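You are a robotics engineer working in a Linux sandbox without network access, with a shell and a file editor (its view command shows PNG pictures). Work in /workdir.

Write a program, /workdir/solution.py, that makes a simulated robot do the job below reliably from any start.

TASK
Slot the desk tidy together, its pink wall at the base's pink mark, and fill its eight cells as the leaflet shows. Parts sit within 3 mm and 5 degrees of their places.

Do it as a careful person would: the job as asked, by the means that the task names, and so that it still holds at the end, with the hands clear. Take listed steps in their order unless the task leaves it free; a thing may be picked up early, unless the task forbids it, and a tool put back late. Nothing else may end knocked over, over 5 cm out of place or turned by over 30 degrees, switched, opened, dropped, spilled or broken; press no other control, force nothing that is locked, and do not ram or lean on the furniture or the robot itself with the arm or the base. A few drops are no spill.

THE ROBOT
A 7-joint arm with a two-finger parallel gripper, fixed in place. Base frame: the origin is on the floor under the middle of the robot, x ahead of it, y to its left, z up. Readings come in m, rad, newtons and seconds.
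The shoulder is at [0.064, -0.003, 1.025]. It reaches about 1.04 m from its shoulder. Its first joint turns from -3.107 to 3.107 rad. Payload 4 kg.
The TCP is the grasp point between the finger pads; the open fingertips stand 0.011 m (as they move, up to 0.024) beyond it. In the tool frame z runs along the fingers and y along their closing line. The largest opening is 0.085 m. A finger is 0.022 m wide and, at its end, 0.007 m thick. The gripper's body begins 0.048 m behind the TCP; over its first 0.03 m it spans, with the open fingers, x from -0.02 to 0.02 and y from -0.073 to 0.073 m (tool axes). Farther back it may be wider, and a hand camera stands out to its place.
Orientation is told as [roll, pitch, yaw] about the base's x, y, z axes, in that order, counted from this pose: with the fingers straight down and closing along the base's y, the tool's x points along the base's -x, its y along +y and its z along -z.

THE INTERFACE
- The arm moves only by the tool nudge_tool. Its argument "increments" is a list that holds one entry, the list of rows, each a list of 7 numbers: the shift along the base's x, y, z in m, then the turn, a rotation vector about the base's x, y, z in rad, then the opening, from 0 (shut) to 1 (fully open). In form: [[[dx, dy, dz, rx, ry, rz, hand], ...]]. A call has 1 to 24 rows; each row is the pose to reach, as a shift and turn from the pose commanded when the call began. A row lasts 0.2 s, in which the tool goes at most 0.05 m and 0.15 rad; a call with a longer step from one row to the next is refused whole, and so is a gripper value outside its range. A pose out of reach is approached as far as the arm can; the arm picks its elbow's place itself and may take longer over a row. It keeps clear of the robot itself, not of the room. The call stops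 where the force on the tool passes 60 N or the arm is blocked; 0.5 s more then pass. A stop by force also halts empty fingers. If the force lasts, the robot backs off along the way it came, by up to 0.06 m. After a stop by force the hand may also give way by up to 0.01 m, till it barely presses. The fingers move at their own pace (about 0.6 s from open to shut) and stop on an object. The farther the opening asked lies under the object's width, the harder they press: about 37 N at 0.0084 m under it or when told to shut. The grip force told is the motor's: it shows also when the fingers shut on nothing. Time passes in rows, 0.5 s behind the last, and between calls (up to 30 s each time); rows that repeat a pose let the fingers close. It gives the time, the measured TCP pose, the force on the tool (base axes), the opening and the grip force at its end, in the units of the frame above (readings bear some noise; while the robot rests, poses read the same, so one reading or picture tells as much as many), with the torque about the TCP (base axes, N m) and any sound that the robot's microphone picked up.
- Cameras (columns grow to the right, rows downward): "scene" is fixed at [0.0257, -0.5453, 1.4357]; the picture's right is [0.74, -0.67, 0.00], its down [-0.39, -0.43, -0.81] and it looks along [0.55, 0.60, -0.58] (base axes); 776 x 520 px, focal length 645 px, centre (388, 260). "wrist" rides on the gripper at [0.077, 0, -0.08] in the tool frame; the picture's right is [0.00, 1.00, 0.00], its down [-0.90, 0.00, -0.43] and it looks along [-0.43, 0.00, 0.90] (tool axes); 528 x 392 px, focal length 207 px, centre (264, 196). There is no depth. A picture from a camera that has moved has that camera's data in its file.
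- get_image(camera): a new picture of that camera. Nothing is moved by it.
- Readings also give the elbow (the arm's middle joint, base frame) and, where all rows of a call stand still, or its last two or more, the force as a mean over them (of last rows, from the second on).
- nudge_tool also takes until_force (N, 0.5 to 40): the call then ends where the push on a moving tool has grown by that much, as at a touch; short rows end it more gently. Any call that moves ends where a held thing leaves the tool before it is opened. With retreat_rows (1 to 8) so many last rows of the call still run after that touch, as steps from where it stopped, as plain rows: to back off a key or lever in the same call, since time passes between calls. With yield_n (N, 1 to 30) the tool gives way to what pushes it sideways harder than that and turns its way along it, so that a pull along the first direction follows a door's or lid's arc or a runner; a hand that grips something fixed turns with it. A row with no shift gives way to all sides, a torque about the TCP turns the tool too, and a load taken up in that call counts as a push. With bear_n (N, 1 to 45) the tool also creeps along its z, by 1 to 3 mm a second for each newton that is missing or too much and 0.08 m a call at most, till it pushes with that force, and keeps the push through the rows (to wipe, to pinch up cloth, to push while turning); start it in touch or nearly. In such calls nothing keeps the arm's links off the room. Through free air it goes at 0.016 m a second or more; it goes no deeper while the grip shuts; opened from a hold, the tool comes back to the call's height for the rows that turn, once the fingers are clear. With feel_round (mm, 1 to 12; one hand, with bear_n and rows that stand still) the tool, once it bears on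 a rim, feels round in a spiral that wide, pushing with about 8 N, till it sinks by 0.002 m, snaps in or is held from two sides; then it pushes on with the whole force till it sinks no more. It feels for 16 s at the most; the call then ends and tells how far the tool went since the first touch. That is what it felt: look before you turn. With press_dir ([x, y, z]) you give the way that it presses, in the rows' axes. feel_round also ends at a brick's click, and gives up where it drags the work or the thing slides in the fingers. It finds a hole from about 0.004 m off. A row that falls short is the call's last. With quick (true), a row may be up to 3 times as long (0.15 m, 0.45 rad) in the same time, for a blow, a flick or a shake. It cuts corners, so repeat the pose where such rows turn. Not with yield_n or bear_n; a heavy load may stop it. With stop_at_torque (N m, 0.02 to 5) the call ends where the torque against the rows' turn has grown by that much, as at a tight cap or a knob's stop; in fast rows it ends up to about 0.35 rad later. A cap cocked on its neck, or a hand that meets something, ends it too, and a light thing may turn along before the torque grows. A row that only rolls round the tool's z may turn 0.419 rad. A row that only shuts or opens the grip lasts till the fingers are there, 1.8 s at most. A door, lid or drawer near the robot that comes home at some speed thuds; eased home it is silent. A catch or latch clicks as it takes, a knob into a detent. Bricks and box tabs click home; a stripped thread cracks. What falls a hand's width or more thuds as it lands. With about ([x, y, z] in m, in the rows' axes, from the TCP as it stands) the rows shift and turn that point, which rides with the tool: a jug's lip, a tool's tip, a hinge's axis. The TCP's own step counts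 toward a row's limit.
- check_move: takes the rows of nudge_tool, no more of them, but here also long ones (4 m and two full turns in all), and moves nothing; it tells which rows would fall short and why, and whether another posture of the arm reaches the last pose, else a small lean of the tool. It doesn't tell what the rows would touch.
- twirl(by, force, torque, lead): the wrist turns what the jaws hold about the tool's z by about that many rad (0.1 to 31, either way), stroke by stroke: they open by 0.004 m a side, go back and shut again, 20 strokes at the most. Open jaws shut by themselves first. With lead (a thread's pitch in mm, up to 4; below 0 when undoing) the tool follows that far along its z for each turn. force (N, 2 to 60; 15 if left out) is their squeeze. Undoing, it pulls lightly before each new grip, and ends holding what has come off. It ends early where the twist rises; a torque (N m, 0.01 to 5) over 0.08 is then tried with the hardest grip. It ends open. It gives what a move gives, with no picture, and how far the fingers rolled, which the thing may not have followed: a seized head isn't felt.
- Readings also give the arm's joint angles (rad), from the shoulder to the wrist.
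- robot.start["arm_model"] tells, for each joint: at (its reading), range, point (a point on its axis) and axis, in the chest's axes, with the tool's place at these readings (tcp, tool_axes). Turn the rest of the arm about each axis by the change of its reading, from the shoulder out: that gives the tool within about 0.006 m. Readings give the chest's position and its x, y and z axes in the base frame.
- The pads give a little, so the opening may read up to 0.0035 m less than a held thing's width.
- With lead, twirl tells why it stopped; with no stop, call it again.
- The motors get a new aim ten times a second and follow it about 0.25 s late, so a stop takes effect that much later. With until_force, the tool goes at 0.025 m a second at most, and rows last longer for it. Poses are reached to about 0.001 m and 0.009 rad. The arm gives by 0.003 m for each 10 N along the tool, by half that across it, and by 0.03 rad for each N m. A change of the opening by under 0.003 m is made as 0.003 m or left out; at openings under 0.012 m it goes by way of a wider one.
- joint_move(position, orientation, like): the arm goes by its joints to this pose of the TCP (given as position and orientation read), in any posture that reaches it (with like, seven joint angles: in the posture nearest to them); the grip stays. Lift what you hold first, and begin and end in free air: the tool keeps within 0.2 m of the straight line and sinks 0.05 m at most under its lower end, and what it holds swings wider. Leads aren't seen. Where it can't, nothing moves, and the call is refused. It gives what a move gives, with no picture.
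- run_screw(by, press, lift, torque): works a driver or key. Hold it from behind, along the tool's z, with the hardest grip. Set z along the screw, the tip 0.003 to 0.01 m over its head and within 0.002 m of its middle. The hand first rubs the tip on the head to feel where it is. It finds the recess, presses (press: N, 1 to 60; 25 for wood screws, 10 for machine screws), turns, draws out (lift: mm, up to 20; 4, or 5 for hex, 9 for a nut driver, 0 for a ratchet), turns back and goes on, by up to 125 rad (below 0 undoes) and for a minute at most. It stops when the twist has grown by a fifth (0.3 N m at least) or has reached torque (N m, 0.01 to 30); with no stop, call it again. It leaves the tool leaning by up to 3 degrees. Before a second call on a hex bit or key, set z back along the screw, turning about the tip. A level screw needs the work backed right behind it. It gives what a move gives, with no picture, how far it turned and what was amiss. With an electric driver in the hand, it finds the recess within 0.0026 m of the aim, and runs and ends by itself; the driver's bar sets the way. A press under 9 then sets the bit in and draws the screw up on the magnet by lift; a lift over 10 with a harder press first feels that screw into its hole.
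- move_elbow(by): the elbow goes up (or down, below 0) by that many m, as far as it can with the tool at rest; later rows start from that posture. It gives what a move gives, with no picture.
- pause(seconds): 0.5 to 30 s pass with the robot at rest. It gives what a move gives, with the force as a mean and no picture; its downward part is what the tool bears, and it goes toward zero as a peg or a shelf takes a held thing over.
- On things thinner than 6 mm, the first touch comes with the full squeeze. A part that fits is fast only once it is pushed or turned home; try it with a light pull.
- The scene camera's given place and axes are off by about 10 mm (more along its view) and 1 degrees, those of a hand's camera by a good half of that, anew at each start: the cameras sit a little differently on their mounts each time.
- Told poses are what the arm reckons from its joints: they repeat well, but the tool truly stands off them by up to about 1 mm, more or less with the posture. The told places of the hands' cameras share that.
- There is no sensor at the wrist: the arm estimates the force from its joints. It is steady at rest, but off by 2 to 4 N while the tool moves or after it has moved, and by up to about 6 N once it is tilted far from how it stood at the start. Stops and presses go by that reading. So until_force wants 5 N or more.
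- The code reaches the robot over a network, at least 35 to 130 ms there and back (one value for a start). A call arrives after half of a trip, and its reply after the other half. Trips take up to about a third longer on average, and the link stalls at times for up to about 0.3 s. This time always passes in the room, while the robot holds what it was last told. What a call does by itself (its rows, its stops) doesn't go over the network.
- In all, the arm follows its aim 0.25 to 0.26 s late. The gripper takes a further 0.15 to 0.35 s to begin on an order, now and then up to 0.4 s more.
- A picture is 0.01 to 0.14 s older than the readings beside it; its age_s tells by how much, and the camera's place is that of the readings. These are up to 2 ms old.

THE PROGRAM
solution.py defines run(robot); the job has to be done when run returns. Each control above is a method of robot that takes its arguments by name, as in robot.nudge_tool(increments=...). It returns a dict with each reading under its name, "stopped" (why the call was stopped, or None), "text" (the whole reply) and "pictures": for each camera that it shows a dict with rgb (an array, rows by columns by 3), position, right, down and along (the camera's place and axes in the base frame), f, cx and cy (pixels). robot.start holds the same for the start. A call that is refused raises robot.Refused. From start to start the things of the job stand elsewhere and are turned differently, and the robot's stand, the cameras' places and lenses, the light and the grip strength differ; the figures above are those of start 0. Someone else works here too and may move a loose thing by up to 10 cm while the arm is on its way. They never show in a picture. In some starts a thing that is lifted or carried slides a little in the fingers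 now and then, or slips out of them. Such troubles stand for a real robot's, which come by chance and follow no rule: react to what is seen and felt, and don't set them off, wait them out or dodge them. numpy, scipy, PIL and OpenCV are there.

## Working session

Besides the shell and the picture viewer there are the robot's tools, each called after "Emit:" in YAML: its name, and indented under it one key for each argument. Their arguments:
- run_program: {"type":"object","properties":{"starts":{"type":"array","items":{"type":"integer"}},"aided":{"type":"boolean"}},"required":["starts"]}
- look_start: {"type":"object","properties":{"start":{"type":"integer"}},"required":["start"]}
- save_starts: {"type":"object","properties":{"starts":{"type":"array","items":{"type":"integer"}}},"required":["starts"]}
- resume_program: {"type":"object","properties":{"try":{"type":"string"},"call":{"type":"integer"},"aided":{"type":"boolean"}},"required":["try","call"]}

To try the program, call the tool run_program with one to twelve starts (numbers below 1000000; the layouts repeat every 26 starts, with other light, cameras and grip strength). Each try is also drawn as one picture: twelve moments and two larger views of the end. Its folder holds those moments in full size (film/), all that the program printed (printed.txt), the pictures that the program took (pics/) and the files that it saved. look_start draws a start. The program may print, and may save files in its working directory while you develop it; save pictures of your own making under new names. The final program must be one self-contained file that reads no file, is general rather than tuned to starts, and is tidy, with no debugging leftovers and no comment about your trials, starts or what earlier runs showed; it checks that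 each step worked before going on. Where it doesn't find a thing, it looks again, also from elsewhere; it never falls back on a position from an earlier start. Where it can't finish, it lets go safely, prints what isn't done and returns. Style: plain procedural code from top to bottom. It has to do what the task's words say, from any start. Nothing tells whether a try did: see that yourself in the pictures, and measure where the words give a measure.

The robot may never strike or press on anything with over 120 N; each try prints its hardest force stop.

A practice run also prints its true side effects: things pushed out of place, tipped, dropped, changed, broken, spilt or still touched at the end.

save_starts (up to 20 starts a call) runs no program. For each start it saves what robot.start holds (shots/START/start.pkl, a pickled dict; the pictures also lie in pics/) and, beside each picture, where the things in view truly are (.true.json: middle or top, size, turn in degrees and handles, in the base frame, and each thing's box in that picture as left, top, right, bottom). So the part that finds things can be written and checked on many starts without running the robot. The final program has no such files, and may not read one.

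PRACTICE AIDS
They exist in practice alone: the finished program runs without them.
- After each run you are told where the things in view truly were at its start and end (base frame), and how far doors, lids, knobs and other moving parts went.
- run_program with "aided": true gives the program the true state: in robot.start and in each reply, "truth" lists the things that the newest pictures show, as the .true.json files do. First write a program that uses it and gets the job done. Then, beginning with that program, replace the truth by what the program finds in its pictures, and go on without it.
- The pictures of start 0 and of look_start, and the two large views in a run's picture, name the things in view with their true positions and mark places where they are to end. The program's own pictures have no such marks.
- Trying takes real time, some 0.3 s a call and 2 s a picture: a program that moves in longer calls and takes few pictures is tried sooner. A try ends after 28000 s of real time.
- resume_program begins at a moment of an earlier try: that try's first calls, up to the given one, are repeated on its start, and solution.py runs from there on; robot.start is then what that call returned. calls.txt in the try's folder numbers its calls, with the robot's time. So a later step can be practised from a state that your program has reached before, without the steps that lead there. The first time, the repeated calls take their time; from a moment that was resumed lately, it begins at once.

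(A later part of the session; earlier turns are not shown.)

View /workdir/runs/004_start0/film.png

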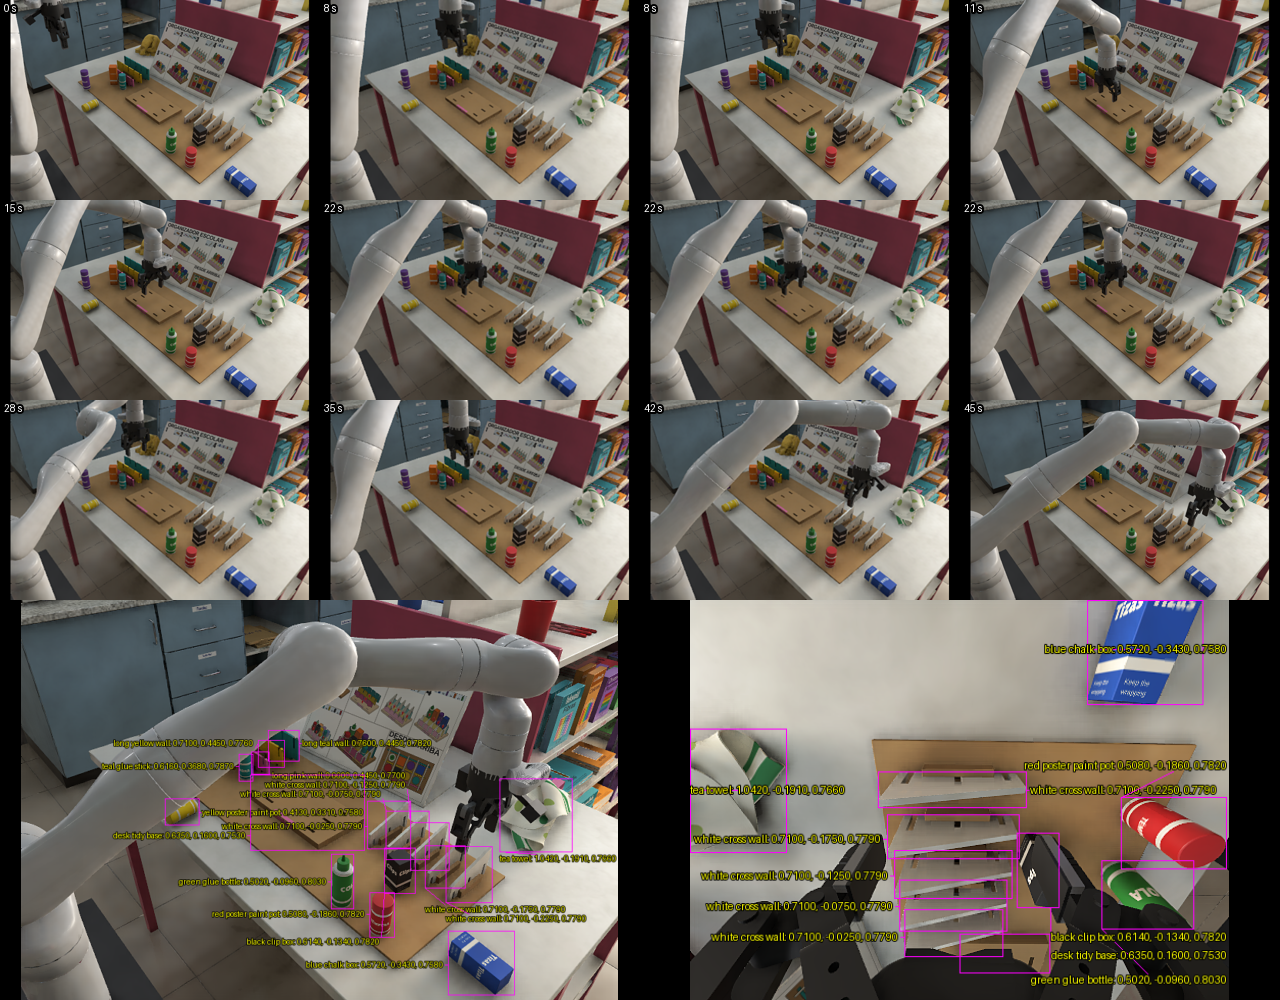

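```bash
cd /workdir; cat > mont.py <<'E'
import sys
from PIL import Image, ImageDraw
# mont.py out cols scale files...
out,cols,sc=sys.argv[1],int(sys.argv[2]),float(sys.argv[3]); fs=sys.argv[4:]
ims=[Image.open(f).convert('RGB') for f in fs]
ims=[i.resize((int(i.width*sc),int(i.height*sc)),Image.LANCZOS) for i in ims]
w=max(i.width for i in ims);h=max(i.height for i in ims)
W=Image.new('RGB',(w*cols,h*((len(ims)+cols-1)//cols)))
for k,(i,f) in enumerate(zip(ims,fs)):
    ImageDraw.Draw(i).text((4,4),f[-22:],fill='cyan'); W.paste(i,((k%cols)*w,(k//cols)*h))
W.save(out)
E
P=runs/004_start0/pics; python3 mont.py v/a.png 2 1.5 $P/006_wrist.png $P/008_wrist.png $P/011_wrist.png $P/014_wrist.png $P/037_wrist.png $P/042_wrist.png
```

```text
(no output)
```

View /workdir/v/a.png

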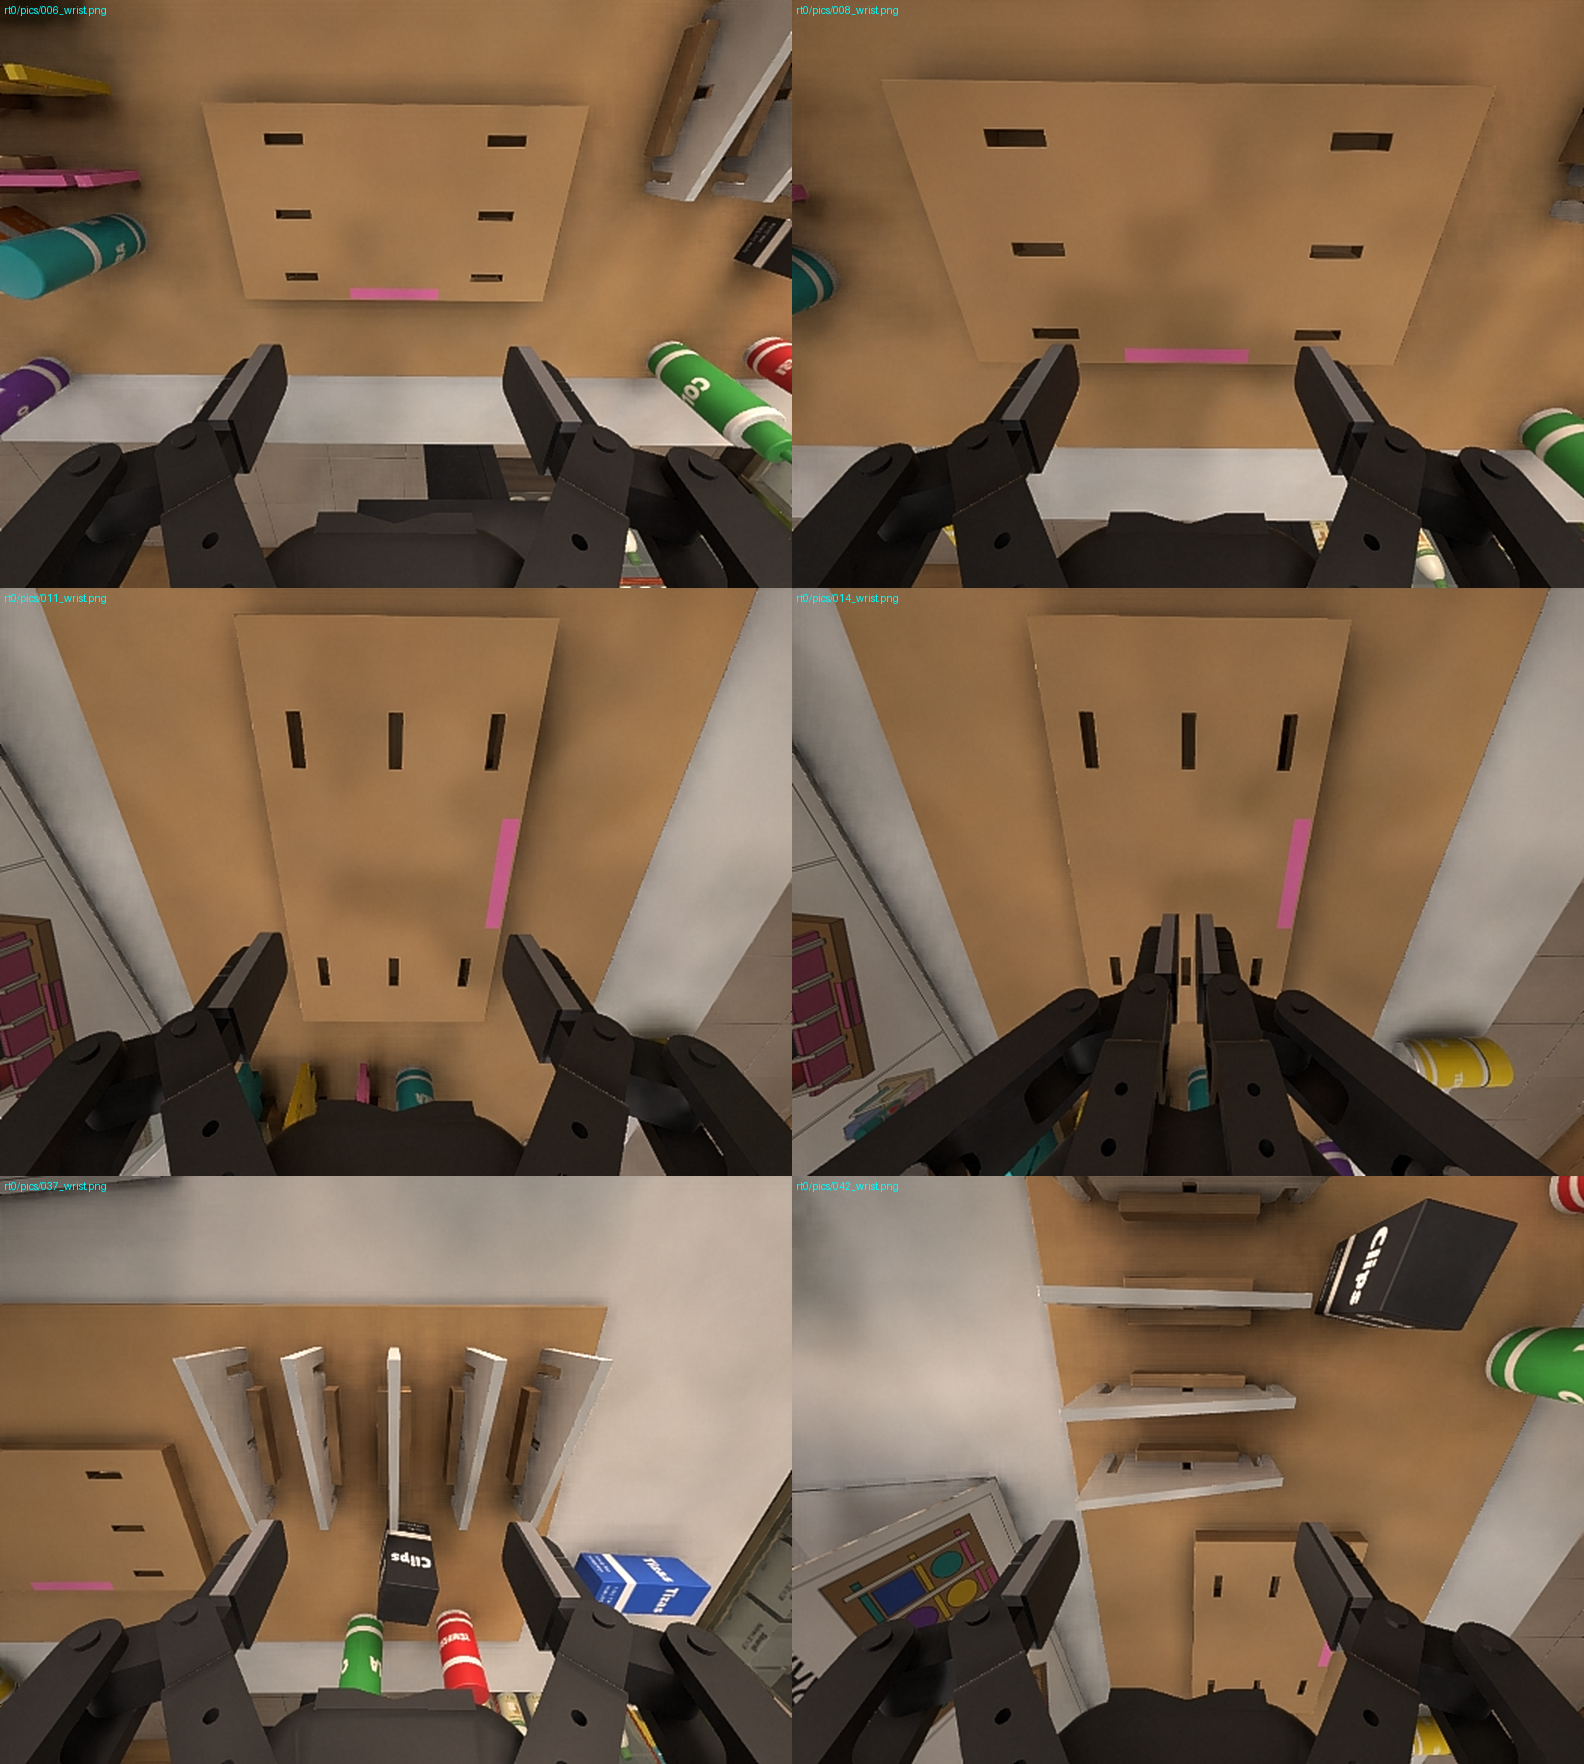

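```bash
cd /workdir; cat > cal0.py <<'E'
import pickle,numpy as np,cv2
from scipy.spatial.transform import Rotation as Rot
from scipy.optimize import least_squares
from scipy.ndimage import map_coordinates
L=pickle.load(open('runs/004_start0/log.pkl','rb'))
V=[l for l in L if l[0]=='wrist'][1:6]
R0=np.diag([-1.,1,-1])
for c,p,r,t in V:
    Rt=Rot.from_euler('xyz',r['orientation']).as_matrix()@R0
    Rc=np.array([p['right'],p['down'],p['along']]).T
    print(np.round(Rt.T@(p['position']-np.array(r['position'])),4),np.round((Rt.T@Rc).T.ravel(),4))
def proj(p,X,cal):
    Rc=np.array([p['right'],p['down'],p['along']]).T
    U,_,Vt=np.linalg.svd(Rc); Rc=U@Vt
    o=p['position']+Rc@cal[:3]; Rc=Rc@Rot.from_rotvec(cal[3:6]).as_matrix()
    Y=(X-o)@Rc
    xy=Y[:,:2]/Y[:,2:]
    xy=xy*(1+cal[7]*(xy**2).sum(1,keepdims=True))
    return xy*p['f']*(1+cal[6])+[p['cx']-0.5+cal[8],p['cy']-0.5+cal[9]]
def segs(g):
    px,py,w,l,W,Lh=g
    S=[]
    for i in (-1,0,1):
        for j in (-1,1):
            c=np.array([i*px,j*py]); q=[c+[-w/2,-l/2],c+[w/2,-l/2],c+[w/2,l/2],c+[-w/2,l/2]]
            S+=[(q[k],q[(k+1)%4],4 if k%2==0 else 10) for k in range(4)]
    q=np.array([[-W/2,-Lh/2],[W/2,-Lh/2],[W/2,Lh/2],[-W/2,Lh/2]])
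    S+=[(q[k],q[(k+1)%4],20) for k in range(4)]
    A=[];D=[]
    for a,b,n in S:
        t=np.linspace(0.2,0.8,n)[:,None]; A.append(a+(b-a)*t); D.append(np.tile((b-a)/np.linalg.norm(b-a),(n,1)))
    return np.vstack(A),np.vstack(D)
def world(x,A):
    c,s=np.cos(x[2]),np.sin(x[2])
    return np.c_[x[0]+c*A[:,0]-s*A[:,1],x[1]+s*A[:,0]+c*A[:,1],np.full(len(A),x[3])]
x=np.r_[0.635,0.16,0,0.761,np.zeros(10),0.048,0.072,0.007,0.025,0.136,0.24]
# blob init
obs=[]
for c,p,r,t in V:
    g=p['rgb'][...,0].astype(np.float32); bg=cv2.medianBlur(p['rgb'][...,0],31).astype(np.float32)
    m=(g<0.6*bg).astype(np.uint8); n,lab,st,ce=cv2.connectedComponentsWithStats(m)
    C=np.array([[i*.048,j*.072] for i in(-1,0,1) for j in (-1,1)])
    u=proj(p,world(x,C),x[4:14])
    for k in range(6):
        d=np.linalg.norm(ce-u[k],axis=1); d[st[:,4]<15]=99; j=d.argmin()
        if d[j]<15: obs.append((p,C[k],ce[j])); 
def f(y):
    z=x.copy(); z[4:10]=y
    return np.concatenate([proj(p,world(z,C[None]),z[4:14])[0]-u for p,C,u in obs])
s=least_squares(f,np.zeros(6),loss='soft_l1'); print(len(obs),s.x,np.abs(s.fun).mean()); x[4:10]=s.x
for free in ([4,5,6,7,8,9,14,15,16,17,18,19],[0,1,2,4,5,6,7,8,9,16,17,18,19],[0,1,2,4,5,6,7,8,9,10,11,16,17,18,19]):
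  for it,k in enumerate((4,3,2,2)):
    O=[]
    A,D=segs(x[14:])
    for c,p,r,t in V:
        u=proj(p,world(x,A),x[4:14]); d=proj(p,world(x,A+D*1e-4),x[4:14])-u; d/=np.linalg.norm(d,axis=1,keepdims=True); n=np.c_[d[:,1],-d[:,0]]
        ts=np.arange(-k-1,k+1.01,0.25); P=u[:,None]+ts[None,:,None]*n[:,None]
        g=p['rgb'][...,0].astype(float)
        I=map_coordinates(g,[P[...,1],P[...,0]],order=1,mode='nearest')
        G=np.abs(I[:,8:]-I[:,:-8]); j=G.argmax(1); gm=G.max(1)
        w=np.clip(G-0.7*gm[:,None],0,None); w*=np.abs(np.arange(G.shape[1])[None]-j[:,None])<=6
        off=(w*ts[4:-4]).sum(1)/(w.sum(1)+1e-9)
        ok=(gm>12)&(j>0)&(j<G.shape[1]-1)&(u[:,1]<215)&(u[:,1]>3)
        O.append((p,ok,u+off[:,None]*n,n))
    def f(y):
        z=x.copy(); z[free]=y; A,_=segs(z[14:])
        return np.concatenate([((proj(p,world(z,A),z[4:14])-q)*n).sum(1)[ok] for p,ok,q,n in O])
    s=least_squares(f,x[free],loss='soft_l1',f_scale=0.3,x_scale=1e-3); x[free]=s.x
  np.set_printoptions(suppress=True,precision=5,linewidth=150)
  print(x[:4],x[4:14],x[14:],np.abs(s.fun).mean(),len(s.fun))
E
python3 cal0.py; python3 - <<'E'
from PIL import Image
W=Image.new('RGB',(528*3,192*4))
for s in range(12):
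    W.paste(Image.open(f'/workdir/shots/{s}/pics/000_wrist.png').crop((0,200,528,392)),((s%3)*528,(s//3)*192))
W.save('/workdir/v/a.png')
E
```

```text
[ 0.0758  0.0012 -0.0782] [-6.000e-04  1.000e+00 -6.000e-04 -9.019e-01 -8.000e-04 -4.320e-01
 -4.320e-01  2.000e-04  9.019e-01]
[ 0.0759  0.0007 -0.0787] [-1.000e-04  1.000e+00  1.300e-03 -9.021e-01  4.000e-04 -4.316e-01
 -4.316e-01 -1.300e-03  9.021e-01]
[ 0.078   0.0009 -0.0788] [ 2.000e-04  1.000e+00 -2.600e-03 -9.025e-01 -9.000e-04 -4.309e-01
 -4.309e-01  2.500e-03  9.025e-01]
[ 0.0777  0.0011 -0.0788] [-3.000e-04  1.000e+00 -2.000e-03 -9.023e-01 -1.100e-03 -4.313e-01
 -4.313e-01  1.600e-03  9.023e-01]
[ 0.0762 -0.0003 -0.0789] [-8.000e-04  1.000e+00  1.200e-03 -9.025e-01 -3.000e-04 -4.306e-01
 -4.306e-01 -1.400e-03  9.025e-01]
30 [-0.00125316  0.0032924  -0.00624091 -0.00503237  0.00553055 -0.00830516] 1.2654921401085015
[0.635 0.16  0.    0.761] [-0.00318  0.00251 -0.01099 -0.00926  0.01217 -0.00433  0.       0.       0.       0.     ] [0.04917 0.0742  0.0066  0.02558 0.13912 0.24697] 0.478531694520368 719
[ 0.63405  0.1595  -0.00796  0.761  ] [-0.00008  0.00247 -0.01086 -0.01233  0.00069 -0.00035  0.       0.       0.       0.     ] [0.04917 0.0742  0.00668 0.02543 0.13951 0.24528] 0.3890981832854505 809
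[ 0.63408  0.15952 -0.00821  0.761  ] [-0.00002  0.00224 -0.01028 -0.0132   0.00029 -0.00018 -0.00834  0.01175  0.       0.     ] [0.04917 0.0742  0.00667 0.02527 0.13955 0.24458] 0.3658733091219001 809
```

View /workdir/v/a.png

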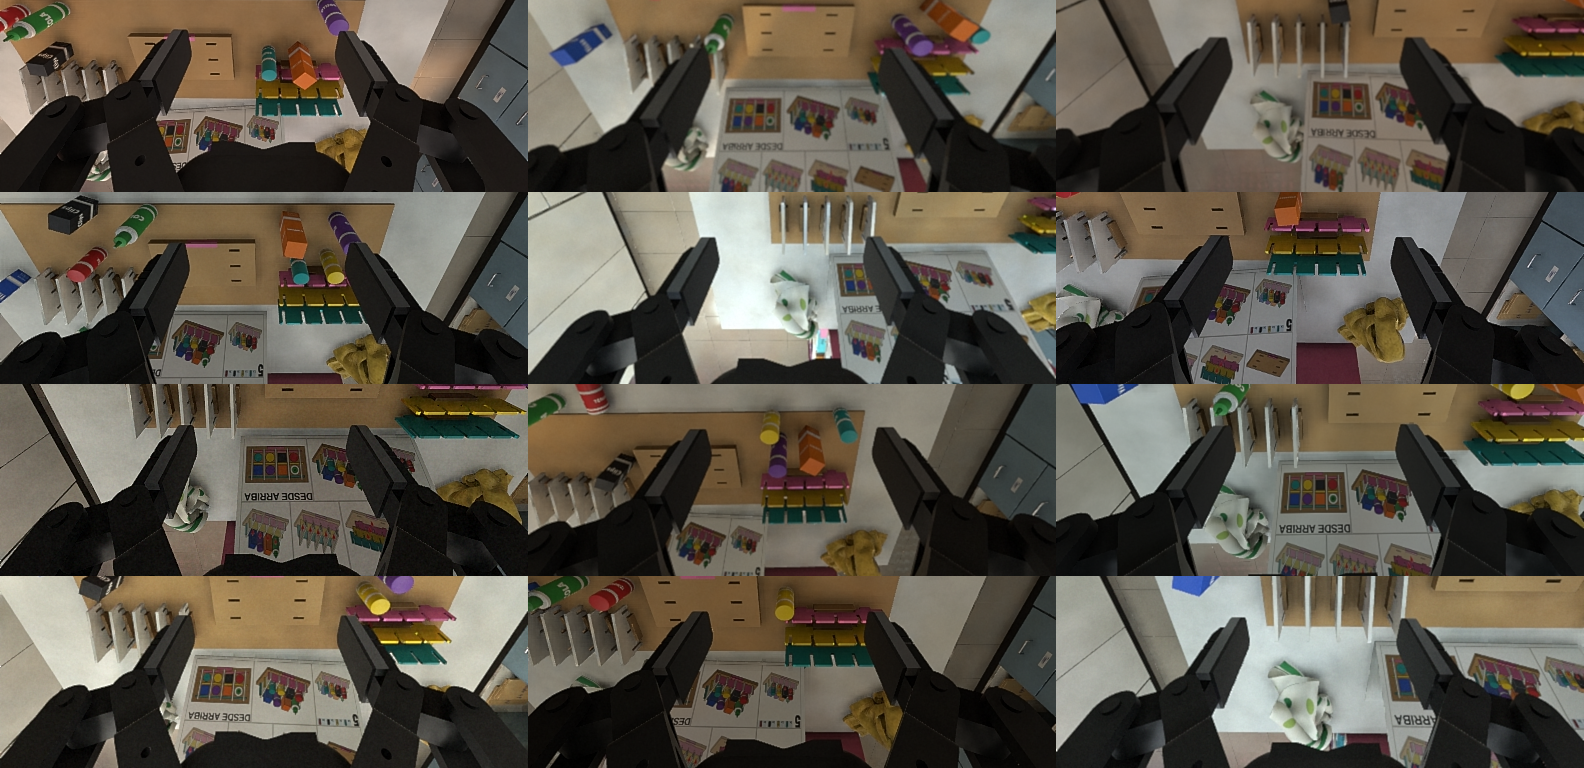

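```bash
cd /workdir; cat > cal1.py <<'E'
exec(open('cal0.py').read().split('for free in')[0])
np.set_printoptions(suppress=True,precision=5,linewidth=170)
for s in range(26):
    d=pickle.load(open(f'shots/{s}/start.pkl','rb')); p=d['pictures']['wrist']; am=d['arm_model']
    Rt=Rot.from_euler('xyz',d['orientation']).as_matrix()@R0
    print(s,p['position']-np.array(d['position'])-Rt@[0.077,0,-0.08], np.array(am['tcp'])+d['chest position']-d['position'],np.round(Rot.from_matrix(np.array([p['right'],p['down'],p['along']])@Rt).as_euler('xyz',degrees=True),2))
n=len(V)
cals=np.tile(x[4:10],(n,1)); intr=np.zeros(4); g=np.array([0.048,0.072,0.0066,0.025,0.136,0.24])
x[:4]=[0.635,0.16,0,0.761]
def unpack(y,fi):
    c=y[:6*n].reshape(n,6); gg=g.copy(); gg[1:]=y[6*n:6*n+5]; ii=np.zeros(4); ii[fi]=y[6*n+5:]; return c,gg,ii
for fi in ([],[0,1],[0,1,2,3]):
  y=np.r_[cals.ravel(),g[1:],intr[fi]]
  for it,k in enumerate((5,4,3,2,2)):
    cals,g,intr=unpack(y,fi)
    O=[];A,D=segs(g)
    for (c,p,r,t),cl in zip(V,cals):
        cl=np.r_[cl,intr]
        u=proj(p,world(x,A),cl); d=proj(p,world(x,A+D*1e-4),cl)-u; d/=np.linalg.norm(d,axis=1,keepdims=True); nn=np.c_[d[:,1],-d[:,0]]
        ts=np.arange(-k-1,k+1.01,0.25); P=u[:,None]+ts[None,:,None]*nn[:,None]
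        I=map_coordinates(p['rgb'][...,0].astype(float),[P[...,1],P[...,0]],order=1,mode='nearest')
        G=np.abs(I[:,8:]-I[:,:-8]); j=G.argmax(1); gm=G.max(1)
        w=np.clip(G-0.7*gm[:,None],0,None); w*=np.abs(np.arange(G.shape[1])[None]-j[:,None])<=6
        off=(w*ts[4:-4]).sum(1)/(w.sum(1)+1e-9)
        ok=(gm>12)&(j>0)&(j<G.shape[1]-1)&(u[:,1]<215)&(u[:,1]>3)
        O.append((p,ok,u+off[:,None]*nn,nn))
    def f(y):
        cs,gg,ii=unpack(y,fi); A,_=segs(gg)
        return np.concatenate([((proj(p,world(x,A),np.r_[cl,ii])-q)*nn).sum(1)[ok] for (p,ok,q,nn),cl in zip(O,cs)])
    s=least_squares(f,y,loss='soft_l1',f_scale=0.3,x_scale=1e-3); y=s.x
  cals,g,intr=unpack(y,fi)
  print(cals,g,intr,np.abs(s.fun).mean(),len(s.fun))
E
python3 cal1.py | tail -n +10
```

```text
 -4.306e-01 -1.400e-03  9.025e-01]
30 [-0.00125316  0.0032924  -0.00624091 -0.00503237  0.00553055 -0.00830516] 1.2654921401085015
0 [-0.0006  -0.00124 -0.0015 ] [ 0.0002 -0.0004 -0.0001] [  0.03  25.37 -89.92]
1 [ 0.00116  0.00074 -0.00145] [ 0.  0. -0.] [  0.04  25.39 -90.02]
2 [ 0.0016   0.00025 -0.0012 ] [ 0.     -0.0001  0.0003] [  0.09  25.45 -89.92]
3 [ 0.0011   0.00095 -0.0014 ] [0.0004 0.0002 0.0002] [ -0.    25.38 -90.07]
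4 [ 0.0008   0.00095 -0.0012 ] [ 0.     -0.0002 -0.0001] [ -0.07  25.43 -89.99]
5 [-0.0009  0.0004 -0.0011] [ 0.0003 -0.0001 -0.0001] [ -0.06  25.49 -90.06]
6 [ 0.00046 -0.00086 -0.00135] [ 0.     -0.0002  0.    ] [  0.06  25.51 -90.02]
7 [-0.0008  -0.00035 -0.0011 ] [ 0.0003 -0.0001  0.0001] [ -0.04  25.45 -90.05]
8 [-0.00054  0.00045 -0.00095] [ 0.0002 -0.0003  0.0001] [  0.02  25.51 -89.94]
9 [-0.0005   0.00085 -0.001  ] [ 0.     -0.0002 -0.0001] [  0.02  25.51 -89.91]
10 [ 0.0011 -0.0004 -0.0013] [0.     0.0003 0.0001] [ -0.    25.48 -90.03]
11 [-0.00084 -0.00101 -0.00165] [ 0.0001 -0.0003 -0.0002] [  0.06  25.49 -89.99]
12 [ 0.00124 -0.00037 -0.00155] [ 0.0002 -0.0002 -0.0002] [  0.09  25.56 -89.99]
13 [-0.0024   0.00076 -0.0023 ] [ 0.0001 -0.0002  0.0002] [ -0.    25.59 -89.97]
14 [ 0.00136  0.00019 -0.00135] [-0.0001 -0.0001 -0.0002] [  0.03  25.33 -90.05]
15 [ 0.00126 -0.0004  -0.00155] [-0.0003  0.      0.0001] [ -0.1   25.47 -89.99]
16 [ 0.00016 -0.00114 -0.00105] [ 0.0002 -0.0004  0.0001] [ -0.01  25.35 -90.06]
17 [ 0.     -0.0011 -0.0013] [-0.0001  0.     -0.0002] [  0.11  25.45 -89.94]
18 [-0.0007  -0.00064 -0.0011 ] [ 0.0004 -0.0001  0.0002] [ -0.03  25.36 -90.03]
19 [ 0.00146 -0.00032 -0.00115] [-0.0001 -0.0001  0.0002] [ -0.04  25.38 -90.02]
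20 [ 0.0014 -0.0007 -0.0014] [ 0.0001 -0.0003 -0.0002] [  0.01  25.5  -89.95]
21 [ 0.0002 -0.0012 -0.0014] [-0.0002 -0.0003 -0.0002] [ -0.07  25.43 -90.05]
22 [-0.00086  0.0012  -0.00165] [ 0.     -0.0002  0.    ] [  0.06  25.47 -90.1 ]
23 [ 0.0014   0.00028 -0.0013 ] [-0.0002 -0.      0.0001] [ -0.13  25.43 -90.11]
24 [ 0.0007  0.0012 -0.0017] [ 0.     -0.0001  0.0001] [  0.17  25.5  -89.85]
25 [-0.       0.00095 -0.001  ] [-0.0001 -0.0001 -0.0001] [  0.05  25.56 -89.94]
[[-0.00115  0.00179 -0.00639 -0.0074   0.00447 -0.00709]
 [-0.00123  0.00219 -0.00632 -0.00495  0.0055  -0.00695]
 [-0.00053  0.00309 -0.00564 -0.01005 -0.0011  -0.0126 ]
 [-0.00104  0.00303 -0.00575 -0.0099   0.00124 -0.01111]
 [-0.00105  0.00137 -0.00654 -0.01416  0.01166 -0.00365]] [0.048   0.07194 0.00648 0.02478 0.13578 0.23937] [0. 0. 0. 0.] 0.11046980777398589 809
[[-0.00116  0.00195 -0.00616 -0.00677  0.00448 -0.00709]
 [-0.00122  0.00233 -0.00619 -0.00402  0.0055  -0.00696]
 [-0.00053  0.00323 -0.00543 -0.00892 -0.00111 -0.01258]
 [-0.00105  0.0032  -0.00552 -0.00866  0.00128 -0.0111 ]
 [-0.00105  0.00149 -0.00634 -0.01323  0.0117  -0.00368]] [0.048   0.07196 0.00648 0.02477 0.13577 0.23939] [-0.0013   0.00072  0.       0.     ] 0.11071958193581394 809
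[[-0.00123  0.00125  0.02501  0.05459  0.00413 -0.00723]
 [-0.00124  0.0017   0.0139   0.05636  0.00508 -0.00714]
 [-0.00072  0.00275  0.01752  0.05228 -0.00151 -0.01257]
 [-0.00116  0.00274  0.01752  0.05275  0.00071 -0.01115]
 [-0.00079  0.00114  0.01658  0.04827  0.01025 -0.00396]] [0.048   0.07196 0.00648 0.02477 0.13577 0.23938] [ -0.12842   0.0004   -0.22767 -11.84749] 0.11044608946469037 809
```

```bash
cd /workdir; cat > exp_lib.py <<'E'
import numpy as np, pickle, time
from scipy.spatial.transform import Rotation as Rot
R0=np.diag([-1.,1,-1])
np.set_printoptions(suppress=True,precision=4,linewidth=170)
def Rof(rpy): return Rot.from_euler('xyz',rpy).as_matrix()@R0
def tool(yaw,lean=0,side=0): return Rot.from_euler('z',yaw,degrees=True).as_matrix()@Rot.from_euler('yx',[lean,side],degrees=True).as_matrix()@R0
class A:
    def __init__(s,robot):
        s.robot=robot; s.r=robot.start; s.hand=float(np.clip(s.r['grip_width']/0.085,0,1)) if s.r['grasp_force']<5 else 0.; s.log=[]
    @property
    def p(s): return np.array(s.r['position'])
    @property
    def R(s): return Rof(s.r['orientation'])
    def show(s,tag):
        r=s.r; print(tag,r['position'],r['orientation'],'F',r['contact_force'],'T',r['ft_torque'],'w',r['grip_width'],r['grasp_force'],'t',r['clock'],r['stopped'],[l for l in r['text'].split('\n') if l.split(':')[0] not in r and not l.startswith('joints allow')])
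    def rows(s,rows,tag='rows',**kw):
        s.r=s.robot.nudge_tool(increments=[[[float(x) for x in r] for r in rows]],**kw); s.show(tag)
    def rel(s,d,rv=(0,0,0),hand=None,step=0.04,hold=0,tag='rel',**kw):
        if hand is not None: s.hand=hand
        d=np.array(d,float);rv=np.array(rv,float)
        n=int(max(1,np.ceil(np.linalg.norm(d)/step),np.ceil(np.linalg.norm(rv)/0.14)))
        rows=[[*(d*k/n),*(rv*k/n),s.hand] for k in range(1,n+1)]; rows+=[rows[-1]]*min(hold,24-n)
        s.rows(rows,tag,**kw)
    def go(s,p,R=None,fine=0,**kw):
        R=s.R if R is None else R
        for i in range(1+fine):
            s.rel(np.array(p)-s.p,Rot.from_matrix(R@s.R.T).as_rotvec(),tag='go' if i==0 else ' fine',**kw)
    def grip(s,h): s.rel([0,0,0],hand=h,hold=3,tag='grip')
    def pic(s,c='wrist'):
        r=s.robot.get_image(camera=c); s.log.append((c,r['pictures'][c],dict((k,v) for k,v in s.r.items() if k!='pictures'),r.get('truth')))
        s.truth=r.get('truth'); return r
    def tr(s,*names):
        T=s.truth['things'] if isinstance(s.truth,dict) else s.truth
        for t in T:
            if any(n in t['name'] for n in names): print('   TRUE',t['name'],t['centre'],t['yaw'],t['tilt'],t['foot_top_z'])
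    def save(s): pickle.dump(s.log,open('log.pkl','wb'))
E
cat exp_lib.py > solution.py; cat >> solution.py <<'E'
def run(robot):
    a=A(robot); bx,by=0.535,0.01
    a.r=robot.joint_move(position=[0.5,0.1,1.05],orientation=[0,0,np.pi],like=[0.3,0.5,0,1.3,0,1.3,0])
    a.go([0.70,0.295,0.88],tool(180,5)); a.pic()
    a.go([0.66,0.295,0.90],tool(180))
    a.go([0.66,0.295,0.86],tool(270),hand=0.22,fine=1); a.pic()
    a.go([0.66,0.295,0.821],tool(270),fine=2); a.pic()
    a.grip(0); a.pic(); a.tr('teal wall')
    a.rel([0,0,0.05],step=0.01); a.pic(); a.tr('teal wall')
    a.rel([0,0,0.12])
    a.go([0.40,-0.3,1.2],tool(270))
    a.go([0.30,-0.45,1.35],tool(200,0,-35)); a.pic('scene'); a.pic(); a.tr('teal wall')
    a.go([0.40,-0.3,1.2],tool(270))
    a.go([bx+0.048,by,0.90],tool(270))
    a.go([bx+0.048,by,0.84],tool(270),fine=3); a.pic(); a.tr('teal wall','base')
    a.rel([0,0,-0.025],step=0.002,until_force=6); a.pic(); a.tr('teal wall','base')
    a.rel([0,0,0],hold=5,bear_n=10,feel_round=3); a.pic(); a.tr('teal wall','base')
    a.pic('scene')
    a.save()
E
```

```text
(no output)
```

Emit:
run_program:
  starts: [20]
  aided: true

```text
start 20: the program ran to its end; ended at 41 s after 32 calls; force stops 0; side effects: tidy high is still touched; picture: runs/005_start20/film.png
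truly, at the start (base frame, m): long pink wall middle [0.56, 0.295, 0.77], turned -90.0 degrees; long yellow wall middle [0.61, 0.295, 0.776], turned -90.0 degrees; long teal wall middle [0.66, 0.295, 0.782], turned -90.0 degrees; white cross wall middle [0.61, -0.175, 0.779], turned -90.0 degrees; white cross wall middle [0.61, -0.225, 0.779], turned -90.0 degrees; white cross wall middle [0.61, -0.275, 0.779], turned -90.0 degrees; white cross wall middle [0.61, -0.325, 0.779], turned -90.0 degrees; white cross wall middle [0.61, -0.375, 0.779], turned -90.0 degrees; green glue bottle middle [0.386, -0.155, 0.803], turned 14.0 degrees; orange crayon box middle [0.523, 0.178, 0.796], turned -176.0 degrees; purple glitter tube middle [0.34, 0.223, 0.79], turned -62.0 degrees; blue chalk box middle [0.406, -0.464, 0.787], turned -167.0 degrees; red poster paint pot middle [0.341, -0.09, 0.776], turned 45.0 degrees; black clip box middle [0.421, -0.273, 0.782], turned -169.0 degrees; yellow poster paint pot middle [0.517, 0.324, 0.782], turned -159.0 degrees; teal glue stick middle [0.381, 0.359, 0.787], turned 71.0 degrees
truly, at the end (base frame, m): long pink wall middle [0.56, 0.295, 0.77], turned -90.0 degrees; long yellow wall middle [0.61, 0.295, 0.776], turned -90.0 degrees; long teal wall middle [0.584, 0.01, 0.789], turned -90.0 degrees; white cross wall middle [0.61, -0.175, 0.779], turned -90.0 degrees; white cross wall middle [0.61, -0.225, 0.779], turned -90.0 degrees; white cross wall middle [0.61, -0.275, 0.779], turned -90.0 degrees; white cross wall middle [0.61, -0.325, 0.779], turned -90.0 degrees; white cross wall middle [0.61, -0.375, 0.779], turned -90.0 degrees; green glue bottle middle [0.386, -0.155, 0.803], turned 14.0 degrees; orange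 crayon box middle [0.523, 0.178, 0.796], turned -176.0 degrees; purple glitter tube middle [0.34, 0.223, 0.79], turned -62.0 degrees; blue chalk box middle [0.406, -0.464, 0.787], turned -167.0 degrees; red poster paint pot middle [0.341, -0.09, 0.776], turned 45.0 degrees; black clip box middle [0.421, -0.273, 0.782], turned -169.0 degrees; yellow poster paint pot middle [0.517, 0.324, 0.782], turned -159.0 degrees; teal glue stick middle [0.381, 0.359, 0.787], turned 71.0 degrees
 fine [0.6607, 0.2954, 0.8219] [-0.003, 0.0, -1.569] F [-0.7, -0.6, 1.4] T [-0.01, -0.19, -0.09] w 0.0189 0.1 t 17.6 None []
 fine [0.66, 0.2947, 0.821] [0.005, 0.004, -1.569] F [0.1, -1.2, 0.8] T [0.23, 0.16, -0.08] w 0.0189 0.1 t 18.5 None []
grip [0.6597, 0.2947, 0.8205] [0.004, 0.004, -1.569] F [-0.3, -1.0, 0.5] T [0.18, 0.09, -0.06] w 0.006 24.2 t 20.6 None []
   TRUE long teal wall [0.66, 0.295, 0.782] -90.0 0 [0.746, 0.819]
rel [0.6597, 0.2946, 0.8712] [0.004, 0.004, -1.569] F [0.4, -1.5, -1.1] T [0.01, 0.06, -0.13] w 0.006 24.0 t 22.2 None []
   TRUE long teal wall [0.66, 0.295, 0.833] -90.0 0 [0.796, 0.869]
rel [0.6592, 0.2941, 0.9906] [0.004, 0.004, -1.569] F [0.9, 0.7, -1.3] T [-0.28, 0.18, -0.17] w 0.006 24.0 t 23.5 None []
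go [0.3996, -0.2994, 1.2001] [0.002, -0.002, -1.576] F [0.0, -0.4, 0.5] T [0.02, -0.03, -0.01] w 0.006 23.9 t 27.8 None []
go [0.3889, -0.3162, 1.2165] [-0.063, 0.039, -1.708] F [0.2, -1.3, -0.2] T [0.08, -0.09, -0.06] w 0.006 24.2 t 28.8 None []
   TRUE long teal wall [0.387, -0.314, 1.179] -98.0 4 [1.138, 1.219]
go [0.4, -0.2998, 1.1999] [-0.002, -0.004, -1.571] F [0.2, -2.2, 0.3] T [0.18, 0.03, -0.25] w 0.006 23.9 t 29.9 None []
go [0.583, 0.0099, 0.9002] [0.005, 0.0, -1.573] F [0.7, -1.1, 0.2] T [-0.07, 0.1, -0.13] w 0.006 24.0 t 32.9 None []
go [0.5835, 0.0102, 0.8402] [0.0, 0.002, -1.564] F [-0.9, -1.2, -0.4] T [-0.06, -0.15, -0.24] w 0.006 24.2 t 33.9 None []
 fine [0.5829, 0.0092, 0.8397] [-0.002, 0.002, -1.572] F [-1.1, -0.6, -0.9] T [-0.3, -0.03, -0.12] w 0.006 23.9 t 34.8 None []
 fine [0.582, 0.0104, 0.8391] [-0.002, 0.002, -1.572] F [-1.4, -0.9, -1.1] T [-0.13, -0.14, -0.03] w 0.006 24.0 t 35.6 None []
 fine [0.5837, 0.0103, 0.8409] [0.004, -0.01, -1.572] F [-1.1, -1.5, -0.8] T [-0.03, -0.12, -0.08] w 0.006 23.9 t 36.3 None []
   TRUE long teal wall [0.584, 0.01, 0.803] -90.0 1 [0.765, 0.841]
rel [0.5838, 0.0097, 0.8351] [0.002, -0.005, -1.573] F [-0.6, 0.1, 0.5] T [-0.17, 0.07, 0.04] w 0.006 24.4 t 38.2 stopped in row 6: the force on the tool changed by as much as was asked; the commanded pose now lies on the row's line, as far along as the tool got []
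   TRUE long teal wall [0.584, 0.01, 0.797] -90.0 0 [0.761, 0.834]
rel [0.5837, 0.0095, 0.8264] [-0.007, -0.004, -1.571] F [0.6, 0.1, 1.7] T [-0.09, 0.15, -0.22] w 0.006 24.1 t 40.7 stopped in row 6: it sank and bears again, or is held from two sides; the commanded pose is now the measured one []
   TRUE long teal wall [0.584, 0.01, 0.789] -90.0 1 [0.752, 0.825]
```

```bash
cd /workdir; P=runs/005_start20/pics; ls $P/*.png | tr '\n' ' '; head -12 runs/005_start20/printed.txt; python3 mont.py v/a.png 2 1.5 $(ls $P/*wrist.png | sed -n '2p;3p;5p;6p;8p;10p')
```

```text
runs/005_start20/pics/000_scene.png runs/005_start20/pics/000_wrist.png runs/005_start20/pics/004_wrist.png runs/005_start20/pics/009_wrist.png runs/005_start20/pics/013_wrist.png runs/005_start20/pics/016_wrist.png runs/005_start20/pics/018_wrist.png runs/005_start20/pics/023_scene.png runs/005_start20/pics/024_wrist.png runs/005_start20/pics/032_wrist.png runs/005_start20/pics/034_wrist.png runs/005_start20/pics/037_wrist.png runs/005_start20/pics/038_scene.png go [0.6992, 0.2958, 0.8793] [0.0, 0.085, 3.138] F [1.0, -1.6, 0.7] T [-0.08, -0.03, 0.08] w 0.0852 0.0 t 10.9 None []
go [0.6599, 0.2942, 0.9004] [0.003, 0.005, -3.14] F [1.6, -0.3, 1.2] T [0.02, 0.36, -0.05] w 0.0852 0.1 t 12.0 None []
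go [0.6607, 0.2951, 0.8603] [-0.003, 0.0, -1.567] F [-1.1, -0.5, 1.1] T [0.0, -0.12, -0.17] w 0.0189 0.1 t 15.1 None []
 fine [0.6598, 0.2957, 0.8602] [-0.003, 0.0, -1.569] F [-0.7, 0.1, 1.0] T [-0.05, -0.05, -0.16] w 0.0189 0.2 t 15.9 None []
go [0.6598, 0.2942, 0.8203] [0.004, -0.003, -1.578] F [-1.0, -0.6, 0.3] T [0.01, -0.31, 0.01] w 0.0189 0.0 t 16.9 None []
 fine [0.6607, 0.2954, 0.8219] [-0.003, 0.0, -1.569] F [-0.7, -0.6, 1.4] T [-0.01, -0.19, -0.09] w 0.0189 0.1 t 17.6 None []
 fine [0.66, 0.2947, 0.821] [0.005, 0.004, -1.569] F [0.1, -1.2, 0.8] T [0.23, 0.16, -0.08] w 0.0189 0.1 t 18.5 None []
grip [0.6597, 0.2947, 0.8205] [0.004, 0.004, -1.569] F [-0.3, -1.0, 0.5] T [0.18, 0.09, -0.06] w 0.006 24.2 t 20.6 None []
   TRUE long teal wall [0.66, 0.295, 0.782] -90.0 0 [0.746, 0.819]
rel [0.6597, 0.2946, 0.8712] [0.004, 0.004, -1.569] F [0.4, -1.5, -1.1] T [0.01, 0.06, -0.13] w 0.006 24.0 t 22.2 None []
   TRUE long teal wall [0.66, 0.295, 0.833] -90.0 0 [0.796, 0.869]
rel [0.6592, 0.2941, 0.9906] [0.004, 0.004, -1.569] F [0.9, 0.7, -1.3] T [-0.28, 0.18, -0.17] w 0.006 24.0 t 23.5 None []
```

View /workdir/v/a.png

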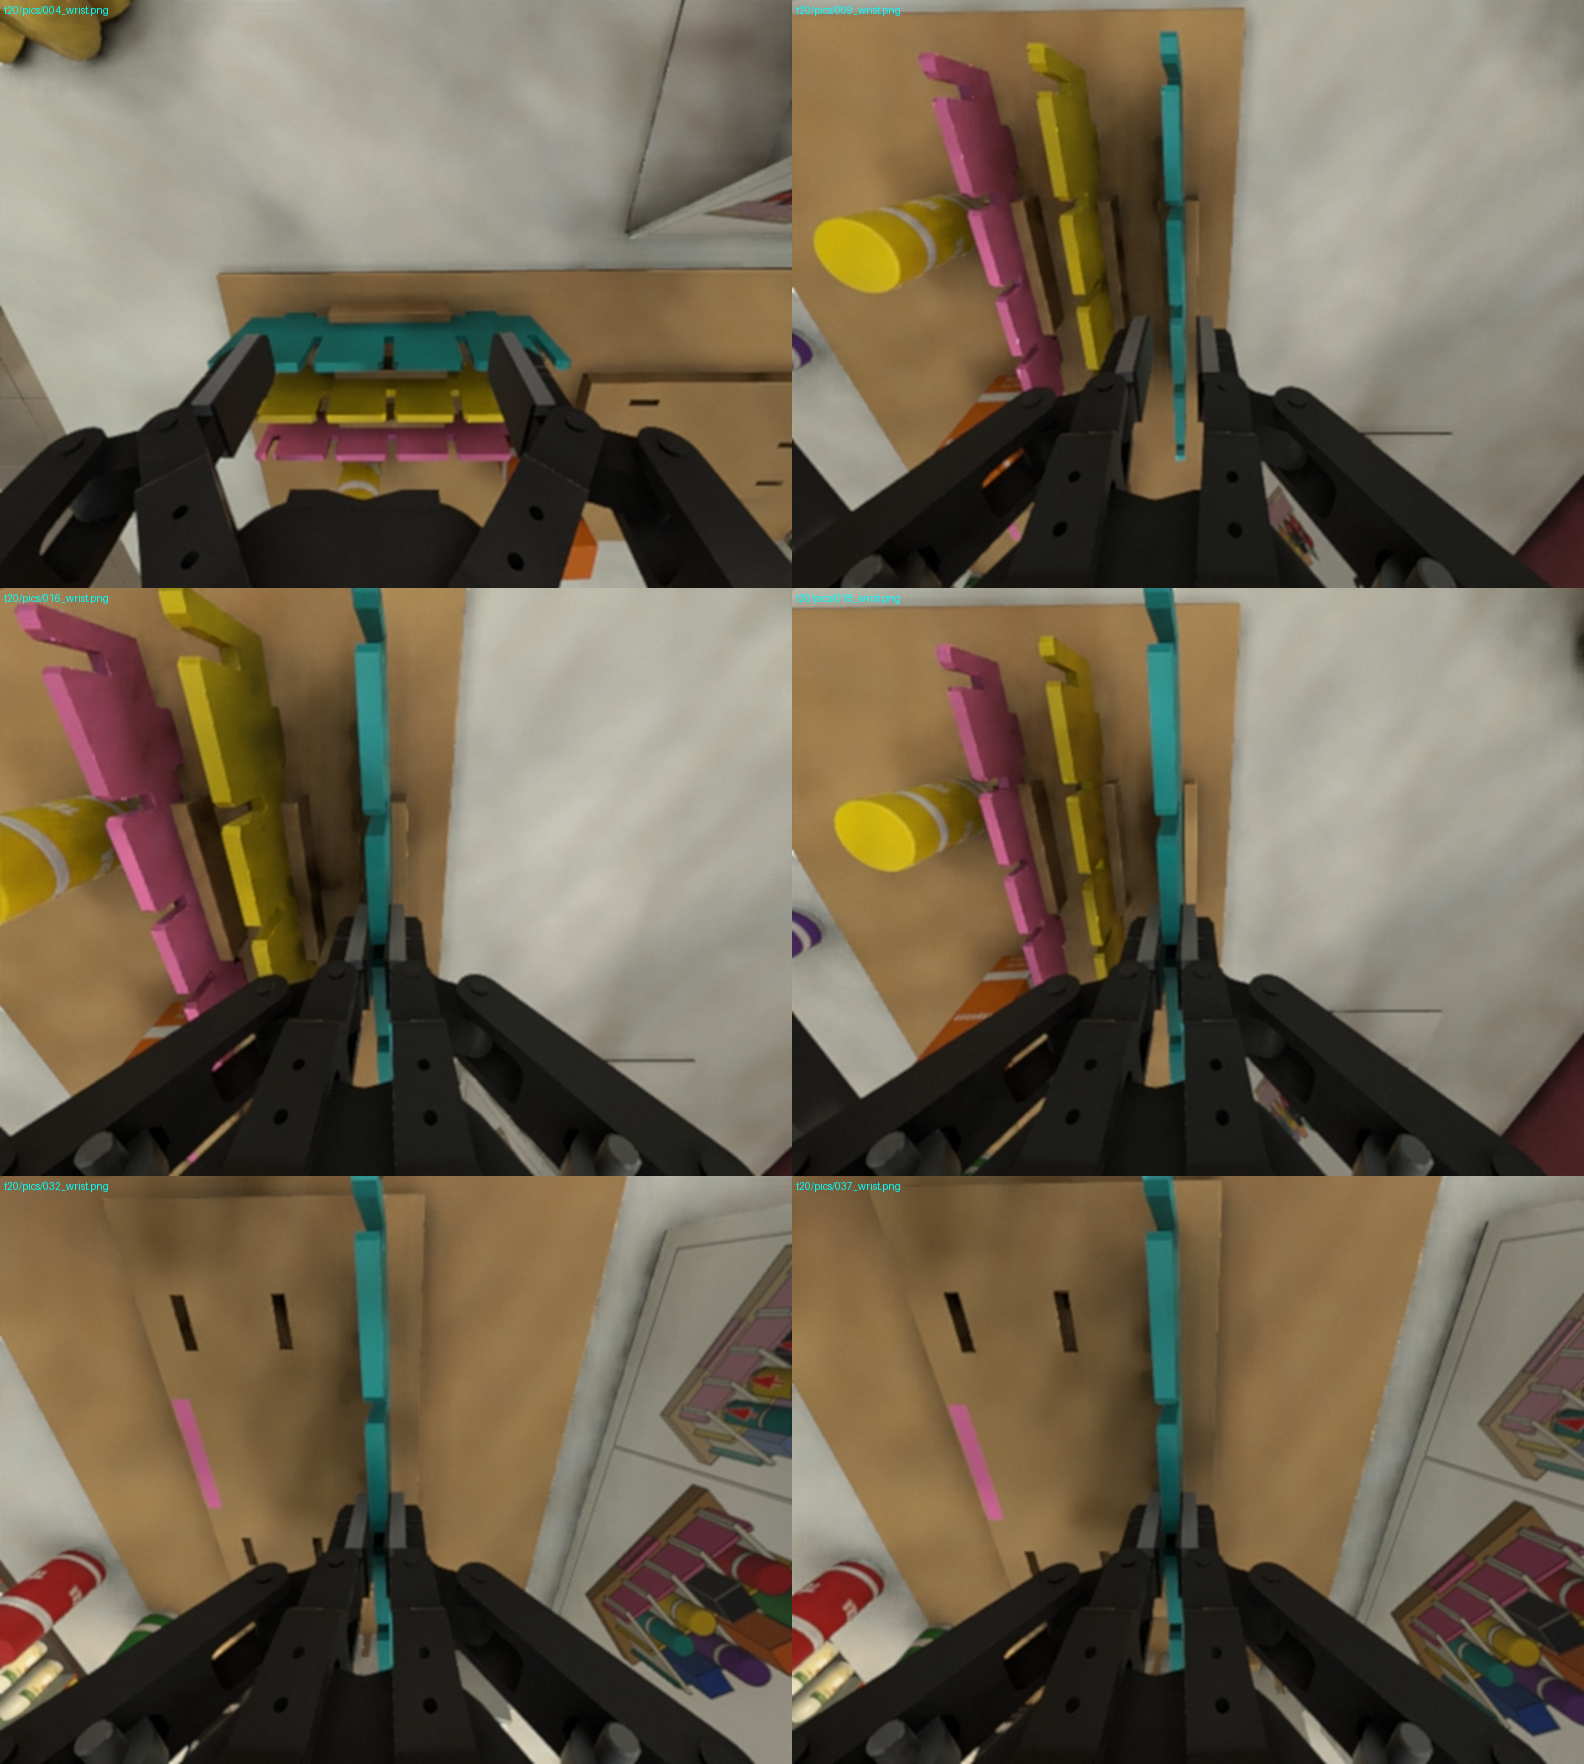

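```bash
cd /workdir; cat exp_lib.py > solution.py; cat >> solution.py <<'E'
def run(robot):
    a=A(robot); bx,by=0.635,0.16
    a.r=robot.joint_move(position=[0.5,0.1,1.05],orientation=[0,0,np.pi],like=[0.3,0.5,0,1.3,0,1.3,0])
    # side views
    a.go([0.66,0.22,0.92],tool(180)); 
    a.go([0.66,0.20,0.88],tool(90,-20)); 
    a.go([0.70,0.08,0.86],tool(270,-15)); 
    a.go([0.71,0.02,0.81],tool(270,-20),hand=1); a.pic(); a.pic('scene')
    a.go([0.66,0.1,0.95],tool(270,0))
    a.go([0.30,-0.25,1.20],tool(270,0)); a.pic('scene')
    a.go([0.28,-0.27,1.12],tool(227,0)); a.pic('scene')
    a.go([0.28,-0.27,1.12],tool(137,0),hand=0.2); a.pic('scene')
    a.go([0.6,0.1,0.95],tool(270,0))
    a.go([0.6,0.1,0.85],tool(270,0))
    for i in range(3): a.rel([0,0,0],tag='zero')
    a.r=robot.pause(seconds=2); a.show('pause')
    for i in range(8): a.rel([0.0003,0,0],tag='x+.3'); print(a.r['joint angles'])
    for i in range(6): a.rel([0,0,0],[0,0,0.002],tag='rz+2'); print(a.r['joint angles'])
    for i in range(6): a.rel([0,0,-0.002],tag='z-2'); print(a.r['joint angles'])
    for i in range(4): a.rel([0,0,0.004*(-1)**i],hold=4,tag='z hold'); print(a.r['joint angles'])
    a.save()
E
```

```text
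(no output)
```

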